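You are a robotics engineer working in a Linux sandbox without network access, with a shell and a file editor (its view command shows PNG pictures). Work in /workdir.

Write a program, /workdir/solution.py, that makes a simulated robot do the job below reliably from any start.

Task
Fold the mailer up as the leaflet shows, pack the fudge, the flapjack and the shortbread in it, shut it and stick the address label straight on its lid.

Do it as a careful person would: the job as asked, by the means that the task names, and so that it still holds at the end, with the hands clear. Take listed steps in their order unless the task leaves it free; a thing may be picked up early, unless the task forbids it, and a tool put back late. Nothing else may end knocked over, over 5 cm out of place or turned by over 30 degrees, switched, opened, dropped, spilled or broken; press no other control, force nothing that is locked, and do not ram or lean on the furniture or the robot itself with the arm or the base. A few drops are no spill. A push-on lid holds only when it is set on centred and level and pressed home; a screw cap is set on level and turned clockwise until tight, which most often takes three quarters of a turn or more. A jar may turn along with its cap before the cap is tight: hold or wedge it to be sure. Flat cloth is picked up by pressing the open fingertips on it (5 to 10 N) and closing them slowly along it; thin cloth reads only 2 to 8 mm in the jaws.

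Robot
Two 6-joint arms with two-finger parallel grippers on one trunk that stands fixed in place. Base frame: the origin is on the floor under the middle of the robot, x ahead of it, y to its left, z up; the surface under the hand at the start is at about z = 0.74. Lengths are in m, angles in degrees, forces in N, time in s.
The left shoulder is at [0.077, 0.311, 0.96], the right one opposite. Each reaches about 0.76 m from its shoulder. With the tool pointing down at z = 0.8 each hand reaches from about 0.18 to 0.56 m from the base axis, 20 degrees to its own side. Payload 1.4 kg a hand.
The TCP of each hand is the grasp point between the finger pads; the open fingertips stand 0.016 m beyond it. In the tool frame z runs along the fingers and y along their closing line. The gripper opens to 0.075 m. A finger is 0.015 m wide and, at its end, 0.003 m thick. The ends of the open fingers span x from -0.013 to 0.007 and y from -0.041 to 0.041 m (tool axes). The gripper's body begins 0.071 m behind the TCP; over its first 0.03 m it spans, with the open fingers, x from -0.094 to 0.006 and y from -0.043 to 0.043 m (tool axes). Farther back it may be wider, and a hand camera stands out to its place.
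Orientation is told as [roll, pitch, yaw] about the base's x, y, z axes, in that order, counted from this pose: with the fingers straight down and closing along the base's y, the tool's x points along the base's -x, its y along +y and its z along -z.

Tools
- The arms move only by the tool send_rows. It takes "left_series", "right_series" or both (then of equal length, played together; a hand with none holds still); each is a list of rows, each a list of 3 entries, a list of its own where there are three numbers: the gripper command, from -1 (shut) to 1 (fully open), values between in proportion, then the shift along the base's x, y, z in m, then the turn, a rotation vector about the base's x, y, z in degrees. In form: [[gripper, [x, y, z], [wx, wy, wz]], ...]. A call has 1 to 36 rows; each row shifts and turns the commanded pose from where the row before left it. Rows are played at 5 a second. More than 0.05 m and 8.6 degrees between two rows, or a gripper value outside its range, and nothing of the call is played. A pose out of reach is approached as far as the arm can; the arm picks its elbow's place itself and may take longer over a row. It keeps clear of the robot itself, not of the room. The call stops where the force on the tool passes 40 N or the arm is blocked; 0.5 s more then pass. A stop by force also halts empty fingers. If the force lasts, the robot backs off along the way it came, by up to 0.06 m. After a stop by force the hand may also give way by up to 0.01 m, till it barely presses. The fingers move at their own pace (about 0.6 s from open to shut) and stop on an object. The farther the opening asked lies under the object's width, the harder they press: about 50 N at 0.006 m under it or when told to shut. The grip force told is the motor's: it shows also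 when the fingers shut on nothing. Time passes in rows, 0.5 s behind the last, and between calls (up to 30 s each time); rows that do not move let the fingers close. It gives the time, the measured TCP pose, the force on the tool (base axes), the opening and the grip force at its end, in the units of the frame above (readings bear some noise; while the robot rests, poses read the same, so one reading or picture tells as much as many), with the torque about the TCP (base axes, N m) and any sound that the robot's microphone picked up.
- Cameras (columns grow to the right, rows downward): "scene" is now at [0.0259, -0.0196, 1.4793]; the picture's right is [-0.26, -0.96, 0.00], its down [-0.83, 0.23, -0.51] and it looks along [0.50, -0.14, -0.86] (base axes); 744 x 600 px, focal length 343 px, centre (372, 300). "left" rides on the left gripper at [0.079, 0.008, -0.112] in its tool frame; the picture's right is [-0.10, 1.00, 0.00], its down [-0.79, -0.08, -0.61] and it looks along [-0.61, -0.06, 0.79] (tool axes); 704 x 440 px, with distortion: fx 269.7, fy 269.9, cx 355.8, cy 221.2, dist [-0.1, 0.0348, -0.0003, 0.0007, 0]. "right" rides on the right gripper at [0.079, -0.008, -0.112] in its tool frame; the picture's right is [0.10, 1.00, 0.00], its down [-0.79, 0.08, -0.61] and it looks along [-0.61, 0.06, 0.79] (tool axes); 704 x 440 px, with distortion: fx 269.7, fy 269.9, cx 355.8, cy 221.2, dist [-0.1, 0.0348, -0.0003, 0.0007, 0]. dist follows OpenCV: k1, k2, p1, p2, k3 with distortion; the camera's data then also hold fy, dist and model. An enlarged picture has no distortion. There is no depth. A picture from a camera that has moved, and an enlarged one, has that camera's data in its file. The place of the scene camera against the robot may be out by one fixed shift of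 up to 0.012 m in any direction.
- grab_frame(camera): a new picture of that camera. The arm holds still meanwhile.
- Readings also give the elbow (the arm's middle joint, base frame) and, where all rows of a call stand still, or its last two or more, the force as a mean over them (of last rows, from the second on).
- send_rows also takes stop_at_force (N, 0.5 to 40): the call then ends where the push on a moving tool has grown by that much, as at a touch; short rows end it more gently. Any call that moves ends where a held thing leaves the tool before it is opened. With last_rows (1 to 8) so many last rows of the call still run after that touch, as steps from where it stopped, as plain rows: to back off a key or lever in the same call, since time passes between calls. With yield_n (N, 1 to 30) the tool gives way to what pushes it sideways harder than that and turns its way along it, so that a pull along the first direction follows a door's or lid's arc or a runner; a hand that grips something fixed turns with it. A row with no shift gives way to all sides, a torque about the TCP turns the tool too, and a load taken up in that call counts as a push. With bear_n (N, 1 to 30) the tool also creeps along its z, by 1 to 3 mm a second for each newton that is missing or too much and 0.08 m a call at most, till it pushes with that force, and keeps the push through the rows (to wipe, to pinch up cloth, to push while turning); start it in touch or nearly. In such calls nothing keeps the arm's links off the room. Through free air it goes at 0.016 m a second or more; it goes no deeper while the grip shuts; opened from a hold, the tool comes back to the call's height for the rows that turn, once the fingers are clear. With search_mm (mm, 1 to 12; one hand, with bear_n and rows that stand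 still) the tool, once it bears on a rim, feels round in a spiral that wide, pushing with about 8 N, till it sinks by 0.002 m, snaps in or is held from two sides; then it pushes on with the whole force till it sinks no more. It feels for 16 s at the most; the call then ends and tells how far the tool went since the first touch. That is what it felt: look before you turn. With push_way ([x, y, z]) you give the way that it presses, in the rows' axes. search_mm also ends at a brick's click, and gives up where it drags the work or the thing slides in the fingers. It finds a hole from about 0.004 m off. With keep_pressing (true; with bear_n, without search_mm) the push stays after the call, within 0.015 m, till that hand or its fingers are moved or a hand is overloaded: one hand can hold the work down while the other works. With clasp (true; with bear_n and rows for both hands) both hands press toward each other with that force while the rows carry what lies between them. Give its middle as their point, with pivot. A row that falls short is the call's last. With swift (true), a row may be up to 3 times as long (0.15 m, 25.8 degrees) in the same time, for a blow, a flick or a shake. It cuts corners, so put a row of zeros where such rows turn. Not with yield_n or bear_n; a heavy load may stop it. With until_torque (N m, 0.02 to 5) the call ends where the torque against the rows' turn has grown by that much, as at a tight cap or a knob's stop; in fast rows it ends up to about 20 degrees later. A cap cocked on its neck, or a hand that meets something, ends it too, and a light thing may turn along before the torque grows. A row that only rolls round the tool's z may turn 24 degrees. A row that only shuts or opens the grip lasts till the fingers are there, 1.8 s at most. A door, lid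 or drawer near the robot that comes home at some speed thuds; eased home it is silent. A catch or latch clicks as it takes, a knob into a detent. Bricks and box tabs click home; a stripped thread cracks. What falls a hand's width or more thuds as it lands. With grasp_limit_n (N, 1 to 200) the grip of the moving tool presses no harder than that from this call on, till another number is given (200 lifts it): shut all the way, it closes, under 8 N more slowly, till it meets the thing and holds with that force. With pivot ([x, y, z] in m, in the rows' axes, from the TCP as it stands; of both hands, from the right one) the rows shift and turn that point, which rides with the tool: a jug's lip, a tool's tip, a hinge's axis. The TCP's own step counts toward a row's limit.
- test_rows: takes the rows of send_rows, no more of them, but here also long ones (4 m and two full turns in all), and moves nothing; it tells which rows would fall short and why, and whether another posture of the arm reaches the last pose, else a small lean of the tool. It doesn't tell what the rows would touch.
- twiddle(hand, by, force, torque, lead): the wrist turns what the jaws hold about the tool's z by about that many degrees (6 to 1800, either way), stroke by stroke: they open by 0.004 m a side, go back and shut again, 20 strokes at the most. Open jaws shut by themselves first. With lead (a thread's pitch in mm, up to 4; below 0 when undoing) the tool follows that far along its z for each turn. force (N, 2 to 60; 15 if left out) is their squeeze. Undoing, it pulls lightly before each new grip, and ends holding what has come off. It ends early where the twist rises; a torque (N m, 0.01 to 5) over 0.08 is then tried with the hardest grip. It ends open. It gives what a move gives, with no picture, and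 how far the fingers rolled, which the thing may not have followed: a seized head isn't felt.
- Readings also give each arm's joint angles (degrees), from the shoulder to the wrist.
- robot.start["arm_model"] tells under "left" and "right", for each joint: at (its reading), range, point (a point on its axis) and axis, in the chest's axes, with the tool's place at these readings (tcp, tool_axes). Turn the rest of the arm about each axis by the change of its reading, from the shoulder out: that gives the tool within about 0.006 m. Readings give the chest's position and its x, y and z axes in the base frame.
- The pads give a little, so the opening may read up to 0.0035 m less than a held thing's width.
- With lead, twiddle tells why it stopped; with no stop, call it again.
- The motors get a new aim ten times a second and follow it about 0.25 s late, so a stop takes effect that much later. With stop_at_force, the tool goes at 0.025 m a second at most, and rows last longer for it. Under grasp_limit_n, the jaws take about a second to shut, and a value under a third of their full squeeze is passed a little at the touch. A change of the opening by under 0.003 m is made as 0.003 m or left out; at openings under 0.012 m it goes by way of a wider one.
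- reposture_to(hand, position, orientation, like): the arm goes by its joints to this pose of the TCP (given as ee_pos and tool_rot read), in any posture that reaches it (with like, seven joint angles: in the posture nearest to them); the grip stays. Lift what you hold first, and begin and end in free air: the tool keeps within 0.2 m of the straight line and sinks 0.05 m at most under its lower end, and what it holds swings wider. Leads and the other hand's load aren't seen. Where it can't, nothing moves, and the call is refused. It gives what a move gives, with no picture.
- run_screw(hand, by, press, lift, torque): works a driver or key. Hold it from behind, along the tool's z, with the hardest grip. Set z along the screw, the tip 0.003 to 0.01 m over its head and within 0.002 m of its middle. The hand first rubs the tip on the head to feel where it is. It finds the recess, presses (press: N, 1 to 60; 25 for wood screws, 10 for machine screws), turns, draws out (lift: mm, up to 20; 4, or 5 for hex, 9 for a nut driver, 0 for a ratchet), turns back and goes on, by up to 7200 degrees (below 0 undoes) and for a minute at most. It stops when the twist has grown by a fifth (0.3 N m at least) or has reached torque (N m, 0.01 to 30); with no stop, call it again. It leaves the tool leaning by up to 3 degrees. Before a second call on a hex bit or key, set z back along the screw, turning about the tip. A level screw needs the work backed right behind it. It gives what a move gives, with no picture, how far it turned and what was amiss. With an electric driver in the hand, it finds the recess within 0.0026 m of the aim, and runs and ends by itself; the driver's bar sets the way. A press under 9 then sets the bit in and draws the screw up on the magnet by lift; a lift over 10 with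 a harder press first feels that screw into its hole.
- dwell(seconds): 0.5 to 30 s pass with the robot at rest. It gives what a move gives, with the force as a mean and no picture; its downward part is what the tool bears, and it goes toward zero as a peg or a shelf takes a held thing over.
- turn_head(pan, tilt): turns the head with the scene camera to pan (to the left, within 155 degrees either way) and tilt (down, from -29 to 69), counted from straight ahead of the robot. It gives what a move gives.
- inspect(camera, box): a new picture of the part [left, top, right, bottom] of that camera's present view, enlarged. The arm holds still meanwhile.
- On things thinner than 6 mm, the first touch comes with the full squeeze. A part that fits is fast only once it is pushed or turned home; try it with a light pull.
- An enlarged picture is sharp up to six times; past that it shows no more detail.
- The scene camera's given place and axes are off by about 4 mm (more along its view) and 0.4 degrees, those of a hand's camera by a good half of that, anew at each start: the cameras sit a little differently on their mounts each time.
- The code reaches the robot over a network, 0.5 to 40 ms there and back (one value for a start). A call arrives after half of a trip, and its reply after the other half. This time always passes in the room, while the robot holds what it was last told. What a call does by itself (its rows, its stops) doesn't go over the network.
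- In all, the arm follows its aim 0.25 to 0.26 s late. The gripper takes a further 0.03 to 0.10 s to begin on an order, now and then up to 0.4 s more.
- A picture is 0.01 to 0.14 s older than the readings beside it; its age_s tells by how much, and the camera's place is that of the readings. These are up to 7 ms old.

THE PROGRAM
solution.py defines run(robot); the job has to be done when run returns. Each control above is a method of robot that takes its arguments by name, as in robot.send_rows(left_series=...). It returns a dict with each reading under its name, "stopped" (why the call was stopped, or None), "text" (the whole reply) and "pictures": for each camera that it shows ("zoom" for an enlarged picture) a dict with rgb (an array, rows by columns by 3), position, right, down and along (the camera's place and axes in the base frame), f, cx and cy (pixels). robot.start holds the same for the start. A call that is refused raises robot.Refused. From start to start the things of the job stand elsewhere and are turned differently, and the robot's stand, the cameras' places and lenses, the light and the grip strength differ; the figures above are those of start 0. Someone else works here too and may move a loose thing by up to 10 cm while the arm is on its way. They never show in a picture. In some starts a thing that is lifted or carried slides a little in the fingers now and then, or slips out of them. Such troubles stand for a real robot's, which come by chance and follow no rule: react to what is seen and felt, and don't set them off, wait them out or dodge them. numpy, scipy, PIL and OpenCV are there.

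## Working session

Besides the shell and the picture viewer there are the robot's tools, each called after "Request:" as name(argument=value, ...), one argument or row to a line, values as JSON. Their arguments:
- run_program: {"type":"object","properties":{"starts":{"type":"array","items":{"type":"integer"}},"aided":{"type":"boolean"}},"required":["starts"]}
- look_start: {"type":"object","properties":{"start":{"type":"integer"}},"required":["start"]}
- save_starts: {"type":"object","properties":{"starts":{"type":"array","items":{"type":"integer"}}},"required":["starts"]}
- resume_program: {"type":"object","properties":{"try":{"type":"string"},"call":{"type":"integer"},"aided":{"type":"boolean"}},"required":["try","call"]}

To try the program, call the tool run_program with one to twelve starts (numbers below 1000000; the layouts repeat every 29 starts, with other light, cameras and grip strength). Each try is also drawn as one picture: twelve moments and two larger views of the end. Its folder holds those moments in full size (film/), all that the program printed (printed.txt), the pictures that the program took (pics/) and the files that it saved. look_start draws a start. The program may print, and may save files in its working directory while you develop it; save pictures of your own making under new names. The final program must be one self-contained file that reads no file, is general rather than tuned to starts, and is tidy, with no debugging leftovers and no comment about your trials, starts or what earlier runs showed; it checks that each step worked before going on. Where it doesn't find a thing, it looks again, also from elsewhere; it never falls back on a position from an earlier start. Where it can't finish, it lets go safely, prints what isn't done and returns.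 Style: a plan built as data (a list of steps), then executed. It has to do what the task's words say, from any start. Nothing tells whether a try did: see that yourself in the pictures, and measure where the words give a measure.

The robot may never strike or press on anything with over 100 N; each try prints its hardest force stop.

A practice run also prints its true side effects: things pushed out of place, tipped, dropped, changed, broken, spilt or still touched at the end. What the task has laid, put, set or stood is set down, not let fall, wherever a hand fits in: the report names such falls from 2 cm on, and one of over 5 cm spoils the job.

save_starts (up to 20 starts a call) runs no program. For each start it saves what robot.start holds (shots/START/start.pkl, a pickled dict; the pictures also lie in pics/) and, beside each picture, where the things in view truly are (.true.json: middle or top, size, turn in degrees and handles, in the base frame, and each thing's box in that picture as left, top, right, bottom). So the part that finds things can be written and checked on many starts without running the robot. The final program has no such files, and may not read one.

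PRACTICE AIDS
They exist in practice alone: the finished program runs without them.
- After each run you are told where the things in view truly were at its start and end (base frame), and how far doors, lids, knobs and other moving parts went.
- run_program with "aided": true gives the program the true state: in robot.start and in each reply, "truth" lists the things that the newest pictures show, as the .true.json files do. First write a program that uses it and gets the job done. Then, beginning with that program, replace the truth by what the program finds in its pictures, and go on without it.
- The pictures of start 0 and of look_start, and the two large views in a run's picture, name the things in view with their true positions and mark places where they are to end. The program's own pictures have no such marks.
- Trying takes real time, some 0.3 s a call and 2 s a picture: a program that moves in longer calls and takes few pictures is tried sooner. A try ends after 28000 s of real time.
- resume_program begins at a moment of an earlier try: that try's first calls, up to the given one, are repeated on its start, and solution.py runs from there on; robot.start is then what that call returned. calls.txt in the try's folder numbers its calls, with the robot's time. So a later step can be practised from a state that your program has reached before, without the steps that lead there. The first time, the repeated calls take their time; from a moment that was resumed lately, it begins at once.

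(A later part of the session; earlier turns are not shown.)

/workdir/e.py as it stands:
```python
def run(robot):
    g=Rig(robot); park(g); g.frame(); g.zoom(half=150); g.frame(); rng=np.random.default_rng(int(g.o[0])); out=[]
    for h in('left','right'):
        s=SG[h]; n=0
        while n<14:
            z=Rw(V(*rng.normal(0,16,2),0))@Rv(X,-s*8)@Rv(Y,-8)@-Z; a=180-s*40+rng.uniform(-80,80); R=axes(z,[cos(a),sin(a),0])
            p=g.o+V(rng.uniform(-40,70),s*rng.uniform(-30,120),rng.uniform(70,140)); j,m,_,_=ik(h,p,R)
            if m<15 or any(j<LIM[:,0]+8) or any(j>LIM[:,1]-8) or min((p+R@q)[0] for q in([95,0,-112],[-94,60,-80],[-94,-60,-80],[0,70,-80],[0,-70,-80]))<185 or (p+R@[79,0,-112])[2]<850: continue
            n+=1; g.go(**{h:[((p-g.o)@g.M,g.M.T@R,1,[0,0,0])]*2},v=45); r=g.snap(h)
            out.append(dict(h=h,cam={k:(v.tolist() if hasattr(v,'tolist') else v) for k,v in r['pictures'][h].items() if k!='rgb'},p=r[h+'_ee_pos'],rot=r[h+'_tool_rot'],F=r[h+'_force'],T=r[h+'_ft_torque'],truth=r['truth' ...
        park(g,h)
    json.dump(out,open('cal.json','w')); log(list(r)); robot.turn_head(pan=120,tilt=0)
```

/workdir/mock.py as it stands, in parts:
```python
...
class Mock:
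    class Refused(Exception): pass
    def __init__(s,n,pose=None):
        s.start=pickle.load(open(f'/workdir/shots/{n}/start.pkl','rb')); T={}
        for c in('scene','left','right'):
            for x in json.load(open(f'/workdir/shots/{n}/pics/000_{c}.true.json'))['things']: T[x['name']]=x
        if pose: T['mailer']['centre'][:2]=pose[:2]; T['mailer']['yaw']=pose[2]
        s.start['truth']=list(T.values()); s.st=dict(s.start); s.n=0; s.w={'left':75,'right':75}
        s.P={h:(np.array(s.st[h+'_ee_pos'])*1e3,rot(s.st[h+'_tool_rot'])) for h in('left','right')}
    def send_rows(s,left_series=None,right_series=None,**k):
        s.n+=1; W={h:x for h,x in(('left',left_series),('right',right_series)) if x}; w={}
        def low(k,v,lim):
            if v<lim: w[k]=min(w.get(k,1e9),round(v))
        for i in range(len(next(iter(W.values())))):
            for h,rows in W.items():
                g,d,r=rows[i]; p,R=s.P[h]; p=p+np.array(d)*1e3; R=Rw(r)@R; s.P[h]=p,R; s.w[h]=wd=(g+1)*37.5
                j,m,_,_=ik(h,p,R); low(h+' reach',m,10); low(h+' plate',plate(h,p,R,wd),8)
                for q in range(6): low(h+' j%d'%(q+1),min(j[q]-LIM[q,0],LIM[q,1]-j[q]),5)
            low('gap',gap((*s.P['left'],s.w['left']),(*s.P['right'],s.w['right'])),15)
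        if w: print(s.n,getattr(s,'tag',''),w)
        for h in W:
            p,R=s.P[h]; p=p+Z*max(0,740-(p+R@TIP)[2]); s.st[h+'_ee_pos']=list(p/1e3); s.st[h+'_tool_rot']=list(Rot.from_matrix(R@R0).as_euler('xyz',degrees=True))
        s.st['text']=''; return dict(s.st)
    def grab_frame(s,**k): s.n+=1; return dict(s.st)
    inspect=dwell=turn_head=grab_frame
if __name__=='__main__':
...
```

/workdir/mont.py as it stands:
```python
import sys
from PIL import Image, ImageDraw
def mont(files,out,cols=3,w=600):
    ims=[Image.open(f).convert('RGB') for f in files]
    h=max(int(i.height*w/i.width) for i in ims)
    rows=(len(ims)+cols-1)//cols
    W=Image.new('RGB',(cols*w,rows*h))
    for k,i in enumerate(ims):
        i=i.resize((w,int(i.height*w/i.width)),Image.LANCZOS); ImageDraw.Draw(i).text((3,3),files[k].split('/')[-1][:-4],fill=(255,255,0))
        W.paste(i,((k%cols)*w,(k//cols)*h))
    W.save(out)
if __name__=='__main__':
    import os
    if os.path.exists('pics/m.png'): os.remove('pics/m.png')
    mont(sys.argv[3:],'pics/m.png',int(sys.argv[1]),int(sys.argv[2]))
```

```bash
cd /workdir; r=runs/019_start11; tail -1 $r/log.txt; python3 mont.py 3 528 $(ls $r/pics/*left.png | sed -n '2,4p') $(ls $r/pics/*right.png | sed -n '2,4p'); cat $(ls $r/pics/*left.json | sed -n 2p)
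```

```text
4    truth M [0. 0. 1.] yaw -85.0 tilt 0
{"position": [0.3455, 0.0233, 0.9706], "right": [0.9675, -0.2294, -0.1067], "down": [-0.0968, -0.7253, 0.6816], "along": [-0.2338, -0.6491, -0.7239], "f": 269.7, "cx": 355.8, "cy": 221.2, "fy": 269.9, "dist": [-0.1, 0.0348, -0.0003, 0.0007, 0], "model": "radial", "age_s": 0.092}
```

View /workdir/pics/m.png

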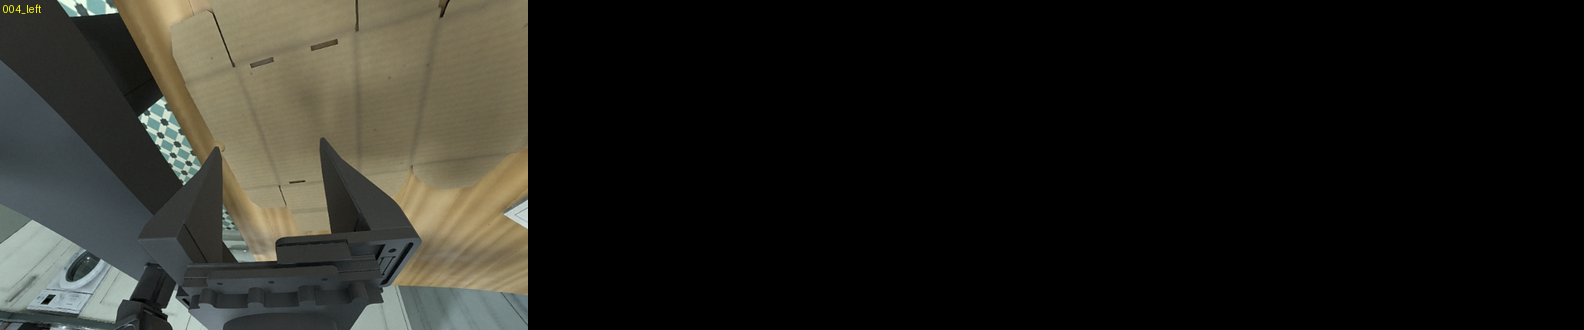

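```bash
cd /workdir; sed -i "s/p=r\[h+'_ee_pos'\],rot=r\[h+'_tool_rot'\],F=r\[h+'_force'\],T=r\[h+'_ft_torque'\]/p=g.last[h+'_ee_pos'],rot=g.last[h+'_tool_rot'],F=g.last[h+'_force'],T=g.last[h+'_ft_torque']/; s/log(list(r)); robot.turn_head(pan=120,tilt=0)/log(list(g.last))/; s/^def run(robot)/def main(robot)/" e.py
cat > tail.py <<'E'
def run(robot):
    try: main(robot)
    except Exception:
        import traceback; print(traceback.format_exc()[-600:])
    if not hasattr(robot,'st'): robot.turn_head(pan=150,tilt=-20)
E
sed -i "s/def grab_frame(s,\*\*k): s.n+=1; return dict(s.st)/def grab_frame(s,**k): s.n+=1; return {k:s.start[k] for k in('pictures','truth')}/; s/    inspect=dwell=turn_head=grab_frame/    inspect=grab_frame\n    def dwell(s,**k): s.n+=1; return dict(s.st)\n    turn_head=dwell/" mock.py
echo 'cat lib1.py ops.py e.py tail.py > solution.py' > mk; sh mk; python3 mock.py 11 2>&1 | tail -3
```

```text
(no output)
```

Request:
run_program(
  starts=[11],
  aided=true,
)

```text
start 11: the program ran to its end; ended at 81 s after 60 calls; force stops 0; side effects: none; picture: runs/020_start11/film.png
truly, at the start (base frame, m): mailer middle [0.342, -0.106, 0.741], turned -85.0 degrees; fudge middle [0.335, 0.254, 0.756], turned -86.0 degrees; mailer inside top [0.346, -0.106, 0.743], turned -85.0 degrees; flapjack middle [0.422, 0.264, 0.756], turned -83.0 degrees; shortbread middle [0.508, 0.275, 0.756], turned -80.0 degrees; address label middle [0.362, -0.491, 0.815], turned -59.0 degrees; orange t-shirt middle [0.321, 0.461, 0.751], its own corners (two of the hem, then the upper outer ends) [[0.44, 0.485, 0.753], [0.438, 0.42, 0.749], [0.352, 0.391, 0.749], [0.353, 0.534, 0.751]], the middle of its top edge [0.446, 0.464, 0.748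], 27% lying open; mailer front wall middle [0.246, -0.114, 0.741], turned to 0.0 degrees (shut 90.0, open 0.0); mailer right front ear middle [0.257, -0.236, 0.741], turned to -0.0 degrees (shut 90.0, open 0.0); mailer right outer wall middle [0.352, -0.239, 0.741], turned to 0.0 degrees (shut 90.0, open 0.0); mailer right wall top middle [0.355, -0.277, 0.741], turned to 0.0 degrees (shut 90.0, open 0.0); mailer back wall middle [0.438, -0.099, 0.741], turned to -0.0 degrees (shut 90.0, open 0.0); mailer right back ear middle [0.446, -0.221, 0.741], turned to 0.0 degrees (shut 90.0, open 0.0); mailer right inner wall middle [0.358, -0.314, 0.741], turned to 0.0 degrees (shut 90.0, open 0.0); mailer left front ear middle [0.237, 0.008, 0.741], turned to -0.0 degrees (shut 90.0, open 0.0); mailer left outer wall middle [0.331, 0.026, 0.741], turned to 0.0 degrees (shut 90.0, open 0.0)
truly, at the end (base frame, m): mailer middle [0.342, -0.106, 0.741], turned -85.0 degrees; fudge middle [0.335, 0.254, 0.756], turned -86.0 degrees; mailer inside top [0.346, -0.106, 0.743], turned -85.0 degrees; flapjack middle [0.422, 0.264, 0.756], turned -83.0 degrees; shortbread middle [0.508, 0.275, 0.756], turned -80.0 degrees; address label middle [0.362, -0.491, 0.815], turned -59.0 degrees; mailer right inner wall middle [0.358, -0.314, 0.741], turned to 0.0 degrees (shut 90.0, open 0.0); mailer right wall top middle [0.355, -0.277, 0.741], turned to 0.0 degrees (shut 90.0, open 0.0); mailer right front ear middle [0.257, -0.236, 0.741], turned to -0.0 degrees (shut 90.0, open 0.0); mailer right outer wall middle [0.352, -0.239, 0.741], turned to 0.0 degrees (shut 90.0, open 0.0); label feeder middle [0.394, -0.471, 0.777], turned -59.0 degrees; orange t-shirt middle [0.321, 0.461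, 0.751], its own corners (two of the hem, then the upper outer ends) [[0.44, 0.485, 0.753], [0.438, 0.42, 0.749], [0.352, 0.391, 0.749], [0.353, 0.534, 0.751]], the middle of its top edge [0.446, 0.464, 0.748], 27% lying open; home bakes board middle [0.422, 0.264, 0.744], turned -83.0 degrees; mailer right back ear middle [0.446, -0.221, 0.741], turned to 0.0 degrees (shut 90.0, open 0.0); mailer front wall middle [0.246, -0.114, 0.741], turned to 0.0 degrees (shut 90.0, open 0.0); mailer left inner wall middle [0.325, 0.101, 0.741], turned to 0.0 degrees (shut 90.0, open 0.0)
truly, parts that move: mailer front wall turns from 90 (shut) to 0 (open) degrees: 0 at the start, 0 to 0 on the way, 0 at the end; mailer right front ear turns from 90 (shut) to 0 (open) degrees: -0 at the start, -0 to -0 on the way, -0 at the end; mailer right outer wall turns from 90 (shut) to 0 (open) degrees: 0 at the start, 0 to 0 on the way, 0 at the end; mailer right wall top turns from 90 (shut) to 0 (open) degrees: 0 at the start, 0 to 0 on the way, 0 at the end; mailer back wall turns from 90 (shut) to 0 (open) degrees: -0 at the start, -0 to -0 on the way, -0 at the end; mailer right back ear turns from 90 (shut) to 0 (open) degrees: 0 at the start, 0 to 0 on the way, 0 at the end; mailer right inner wall turns from 90 (shut) to 0 (open) degrees: 0 at the start, 0 to 0 on the way, 0 at the end; mailer left front ear turns from 90 (shut) to 0 (open) degrees: -0 at the start, -0 to -0 on the way, -0 at the end
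```

```bash
cd /workdir; sed -i '$d' tail.py; sh mk; tail -1 runs/020_start11/log.txt; grep -c reach runs/020_start11/log.txt
```

```text
['stopped', 'text', 'clock', 'left_ee_pos', 'left_tool_rot', 'left_force', 'left_ft_torque', 'left_gripper_width', 'left_grasp_force', 'left_joint angles', 'left_elbow', 'right_ee_pos', 'right_tool_rot', 'right_force', 'right_ft_torque', 'right_gripper_width', 'right_grasp_force', 'right_joint angles', 'right_elbow', "right joints allow a turn about the tool's z of", 'chest position', 'chest axes', 'head pan, tilt', 'truth', 'pictures']
0
```

Request:
run_program(
  starts=[19,4],
  aided=true,
)

```text
start 19: the program ran to its end; ended at 69 s after 60 calls; force stops 0; side effects: none; picture: runs/021_start19/film.png
truly, at the start (base frame, m): mailer middle [0.4, -0.084, 0.741], turned -85.0 degrees; fudge middle [0.374, 0.257, 0.756], turned -100.0 degrees; mailer inside top [0.404, -0.084, 0.743], turned -85.0 degrees; flapjack middle [0.46, 0.247, 0.756], turned -97.0 degrees; shortbread middle [0.547, 0.237, 0.756], turned -94.0 degrees; address label middle [0.432, -0.418, 0.815], turned -95.0 degrees; mailer right outer wall middle [0.412, -0.217, 0.741], turned to 0.0 degrees (shut 90.0, open 0.0); mailer right front ear middle [0.317, -0.215, 0.741], turned to -0.0 degrees (shut 90.0, open 0.0); orange t-shirt middle [0.371, 0.461, 0.751], its own corners (two of the hem, then the upper outer ends) [[0.49, 0.485, 0.753], [0.488, 0.42, 0.749], [0.402, 0.391, 0.749], [0.403, 0.534, 0.751]], the middle of its top edge [0.496, 0.464, 0.748], 27% lying open; mailer right wall top middle [0.416, -0.254, 0.741], turned to 0.0 degrees (shut 90.0, open 0.0); mailer right inner wall middle [0.42, -0.291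, 0.741], turned to 0.0 degrees (shut 90.0, open 0.0); mailer front wall middle [0.304, -0.093, 0.741], turned to 0.0 degrees (shut 90.0, open 0.0); mailer right back ear middle [0.506, -0.197, 0.741], turned to 0.0 degrees (shut 90.0, open 0.0); mailer back wall middle [0.495, -0.075, 0.741], turned to -0.0 degrees (shut 90.0, open 0.0); label feeder middle [0.47, -0.422, 0.777], turned -95.0 degrees; mailer right lid wing middle [0.601, -0.178, 0.741], turned to 0.0 degrees (shut 90.0, open 0.0)
truly, at the end (base frame, m): mailer middle [0.4, -0.084, 0.741], turned -85.0 degrees; fudge middle [0.374, 0.257, 0.756], turned -100.0 degrees; mailer inside top [0.404, -0.084, 0.743], turned -85.0 degrees; flapjack middle [0.46, 0.247, 0.756], turned -97.0 degrees; shortbread middle [0.547, 0.237, 0.756], turned -94.0 degrees; address label middle [0.432, -0.418, 0.815], turned -95.0 degrees; mailer right front ear middle [0.317, -0.215, 0.741], turned to -0.0 degrees (shut 90.0, open 0.0); mailer right inner wall middle [0.42, -0.291, 0.741], turned to 0.0 degrees (shut 90.0, open 0.0); orange t-shirt middle [0.371, 0.461, 0.751], its own corners (two of the hem, then the upper outer ends) [[0.49, 0.485, 0.753], [0.488, 0.42, 0.749], [0.402, 0.391, 0.749], [0.403, 0.534, 0.751]], the middle of its top edge [0.496, 0.464, 0.748], 27% lying open; mailer right wall top middle [0.416, -0.254, 0.741], turned to 0.0 degrees (shut 90.0, open 0.0); label feeder middle [0.47, -0.422, 0.777], turned -95.0 degrees; mailer right outer wall middle [0.412, -0.217, 0.741], turned to 0.0 degrees (shut 90.0, open 0.0); home bakes board middle [0.46, 0.247, 0.744], turned -97.0 degrees; mailer left inner wall middle [0.38, 0.123, 0.741], turned to 0.0 degrees (shut 90.0, open 0.0); mailer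 front wall middle [0.304, -0.093, 0.741], turned to 0.0 degrees (shut 90.0, open 0.0); mailer right back ear middle [0.506, -0.197, 0.741], turned to 0.0 degrees (shut 90.0, open 0.0)
truly, parts that move: mailer right outer wall turns from 90 (shut) to 0 (open) degrees: 0 at the start, 0 to 0 on the way, 0 at the end; mailer right front ear turns from 90 (shut) to 0 (open) degrees: -0 at the start, -0 to -0 on the way, -0 at the end; mailer right wall top turns from 90 (shut) to 0 (open) degrees: 0 at the start, 0 to 0 on the way, 0 at the end; mailer right inner wall turns from 90 (shut) to 0 (open) degrees: 0 at the start, 0 to 0 on the way, 0 at the end; mailer front wall turns from 90 (shut) to 0 (open) degrees: 0 at the start, 0 to 0 on the way, 0 at the end; mailer right back ear turns from 90 (shut) to 0 (open) degrees: 0 at the start, 0 to 0 on the way, 0 at the end; mailer back wall turns from 90 (shut) to 0 (open) degrees: -0 at the start, -0 to -0 on the way, -0 at the end; mailer right lid wing turns from 90 (shut) to 0 (open) degrees: 0 at the start, 0 to 0 on the way, 0 at the end

start 4: the program ran to its end; ended at 79 s after 60 calls; force stops 0; side effects: none; picture: runs/021_start4/film.png
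truly, at the start (base frame, m): mailer middle [0.44, -0.002, 0.741], turned -61.0 degrees; fudge middle [0.502, 0.286, 0.756], turned -84.0 degrees; mailer inside top [0.443, 0.0, 0.743], turned -61.0 degrees; flapjack middle [0.588, 0.3, 0.756], turned -81.0 degrees; shortbread middle [0.674, 0.313, 0.756], turned -78.0 degrees; address label middle [0.478, -0.372, 0.815], turned -72.0 degrees; mailer left inner wall middle [0.338, 0.18, 0.741], turned to 0.0 degrees (shut 90.0, open 0.0); mailer left wall top middle [0.356, 0.148, 0.741], turned to 0.0 degrees (shut 90.0, open 0.0); mailer left back ear middle [0.463, 0.151, 0.741], turned to 0.0 degrees (shut 90.0, open 0.0); mailer left outer wall middle [0.375, 0.114, 0.741], turned to 0.0 degrees (shut 90.0, open 0.0); mailer left lid wing middle [0.551, 0.19, 0.741], turned to 0.0 degrees (shut 90.0, open 0.0); label feeder middle [0.514, -0.36, 0.777], turned -72.0 degrees; home bakes board middle [0.588, 0.3, 0.744], turned -81.0 degrees; mailer left front ear middle [0.297, 0.059, 0.741], turned to -0.0 degrees (shut 90.0, open 0.0); orange t-shirt middle [0.42, 0.511, 0.751], its own corners (two of the hem, then the upper outer ends) [[0.54, 0.535, 0.753], [0.538, 0.47, 0.749], [0.452, 0.441, 0.749], [0.453, 0.584, 0.751]], the middle of its top edge [0.545, 0.514, 0.748], 27% lying open; mailer back wall middle [0.524, 0.045, 0.741], turned to -0.0 degrees (shut 90.0, open 0.0)
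truly, at the end (base frame, m): mailer middle [0.44, -0.002, 0.741], turned -61.0 degrees; fudge middle [0.502, 0.286, 0.756], turned -84.0 degrees; mailer inside top [0.443, 0.0, 0.743], turned -61.0 degrees; flapjack middle [0.588, 0.3, 0.756], turned -81.0 degrees; shortbread middle [0.674, 0.313, 0.756], turned -78.0 degrees; address label middle [0.478, -0.372, 0.815], turned -72.0 degrees; mailer left inner wall middle [0.338, 0.18, 0.741], turned to 0.0 degrees (shut 90.0, open 0.0); label feeder middle [0.514, -0.36, 0.777], turned -72.0 degrees; mailer left wall top middle [0.356, 0.148, 0.741], turned to 0.0 degrees (shut 90.0, open 0.0); orange t-shirt middle [0.42, 0.511, 0.751], its own corners (two of the hem, then the upper outer ends) [[0.54, 0.535, 0.753], [0.538, 0.47, 0.749], [0.452, 0.441, 0.749], [0.453, 0.584, 0.751]], the middle of its top edge [0.545, 0.514, 0.748], 27% lying open; mailer right front ear middle [0.417, -0.155, 0.741], turned to -0.0 degrees (shut 90.0, open 0.0); mailer left outer wall middle [0.375, 0.114, 0.741], turned to 0.0 degrees (shut 90.0, open 0.0); mailer left back ear middle [0.463, 0.151, 0.741], turned to 0.0 degrees (shut 90.0, open 0.0); mailer left front ear middle [0.297, 0.059, 0.741], turned to -0.0 degrees (shut 90.0, open 0.0); mailer right inner wall middle [0.541, -0.183, 0.741], turned to 0.0 degrees (shut 90.0, open 0.0); mailer left lid wing middle [0.551, 0.19, 0.741], turned to 0.0 degrees (shut 90.0, open 0.0)
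truly, parts that move: mailer left inner wall turns from 90 (shut) to 0 (open) degrees: 0 at the start, 0 to 0 on the way, 0 at the end; mailer left wall top turns from 90 (shut) to 0 (open) degrees: 0 at the start, 0 to 0 on the way, 0 at the end; mailer left back ear turns from 90 (shut) to 0 (open) degrees: 0 at the start, 0 to 0 on the way, 0 at the end; mailer left outer wall turns from 90 (shut) to 0 (open) degrees: 0 at the start, 0 to 0 on the way, 0 at the end; mailer left lid wing turns from 90 (shut) to 0 (open) degrees: 0 at the start, 0 to 0 on the way, 0 at the end; mailer left front ear turns from 90 (shut) to 0 (open) degrees: -0 at the start, -0 to -0 on the way, -0 at the end; mailer back wall turns from 90 (shut) to 0 (open) degrees: -0 at the start, -0 to -0 on the way, -0 at the end; mailer right front ear turns from 90 (shut) to 0 (open) degrees: -0 at the start, -0 to -0 on the way, -0 at the end
```

```bash
cd /workdir; r=runs/020_start11; python3 mont.py 3 528 $(ls $r/pics/*left.png | sed -n '3,5p') $(ls $r/pics/*right.png | sed -n '2,4p')
```

```text
(no output)
```

View /workdir/pics/m.png

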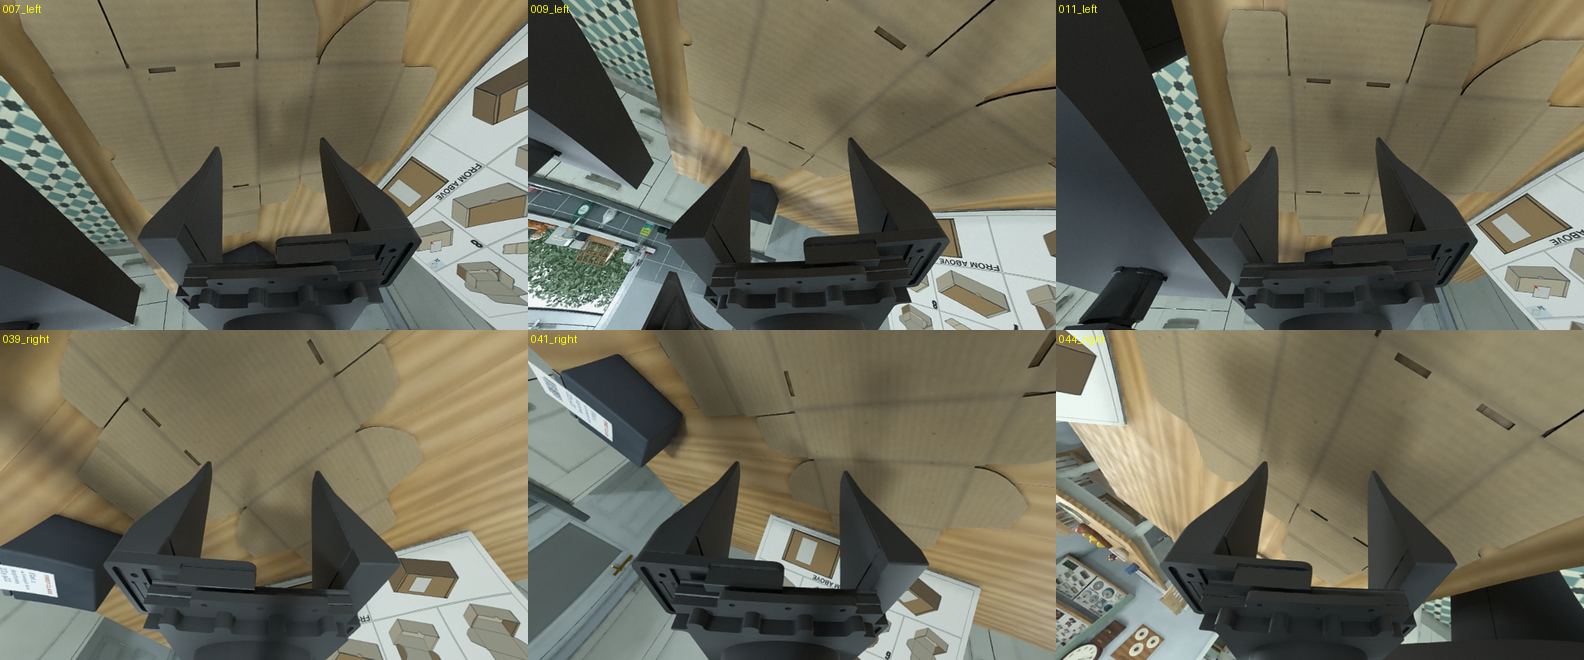

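```bash
cd /workdir && ls && wc -l lib1.py ops.py e.py tail.py mock.py
```

```text
d.py
e.py
fitarm.py
fitbody.py
geo.py
kin.py
lib0.py
lib1.py
mk
mock.py
mont.py
ops.py
pics
rect.py
runs
shots
solution.py
spheres.npy
start0
tail.py
  112 lib1.py
   17 ops.py
   12 e.py
    4 tail.py
   45 mock.py
  190 total
```

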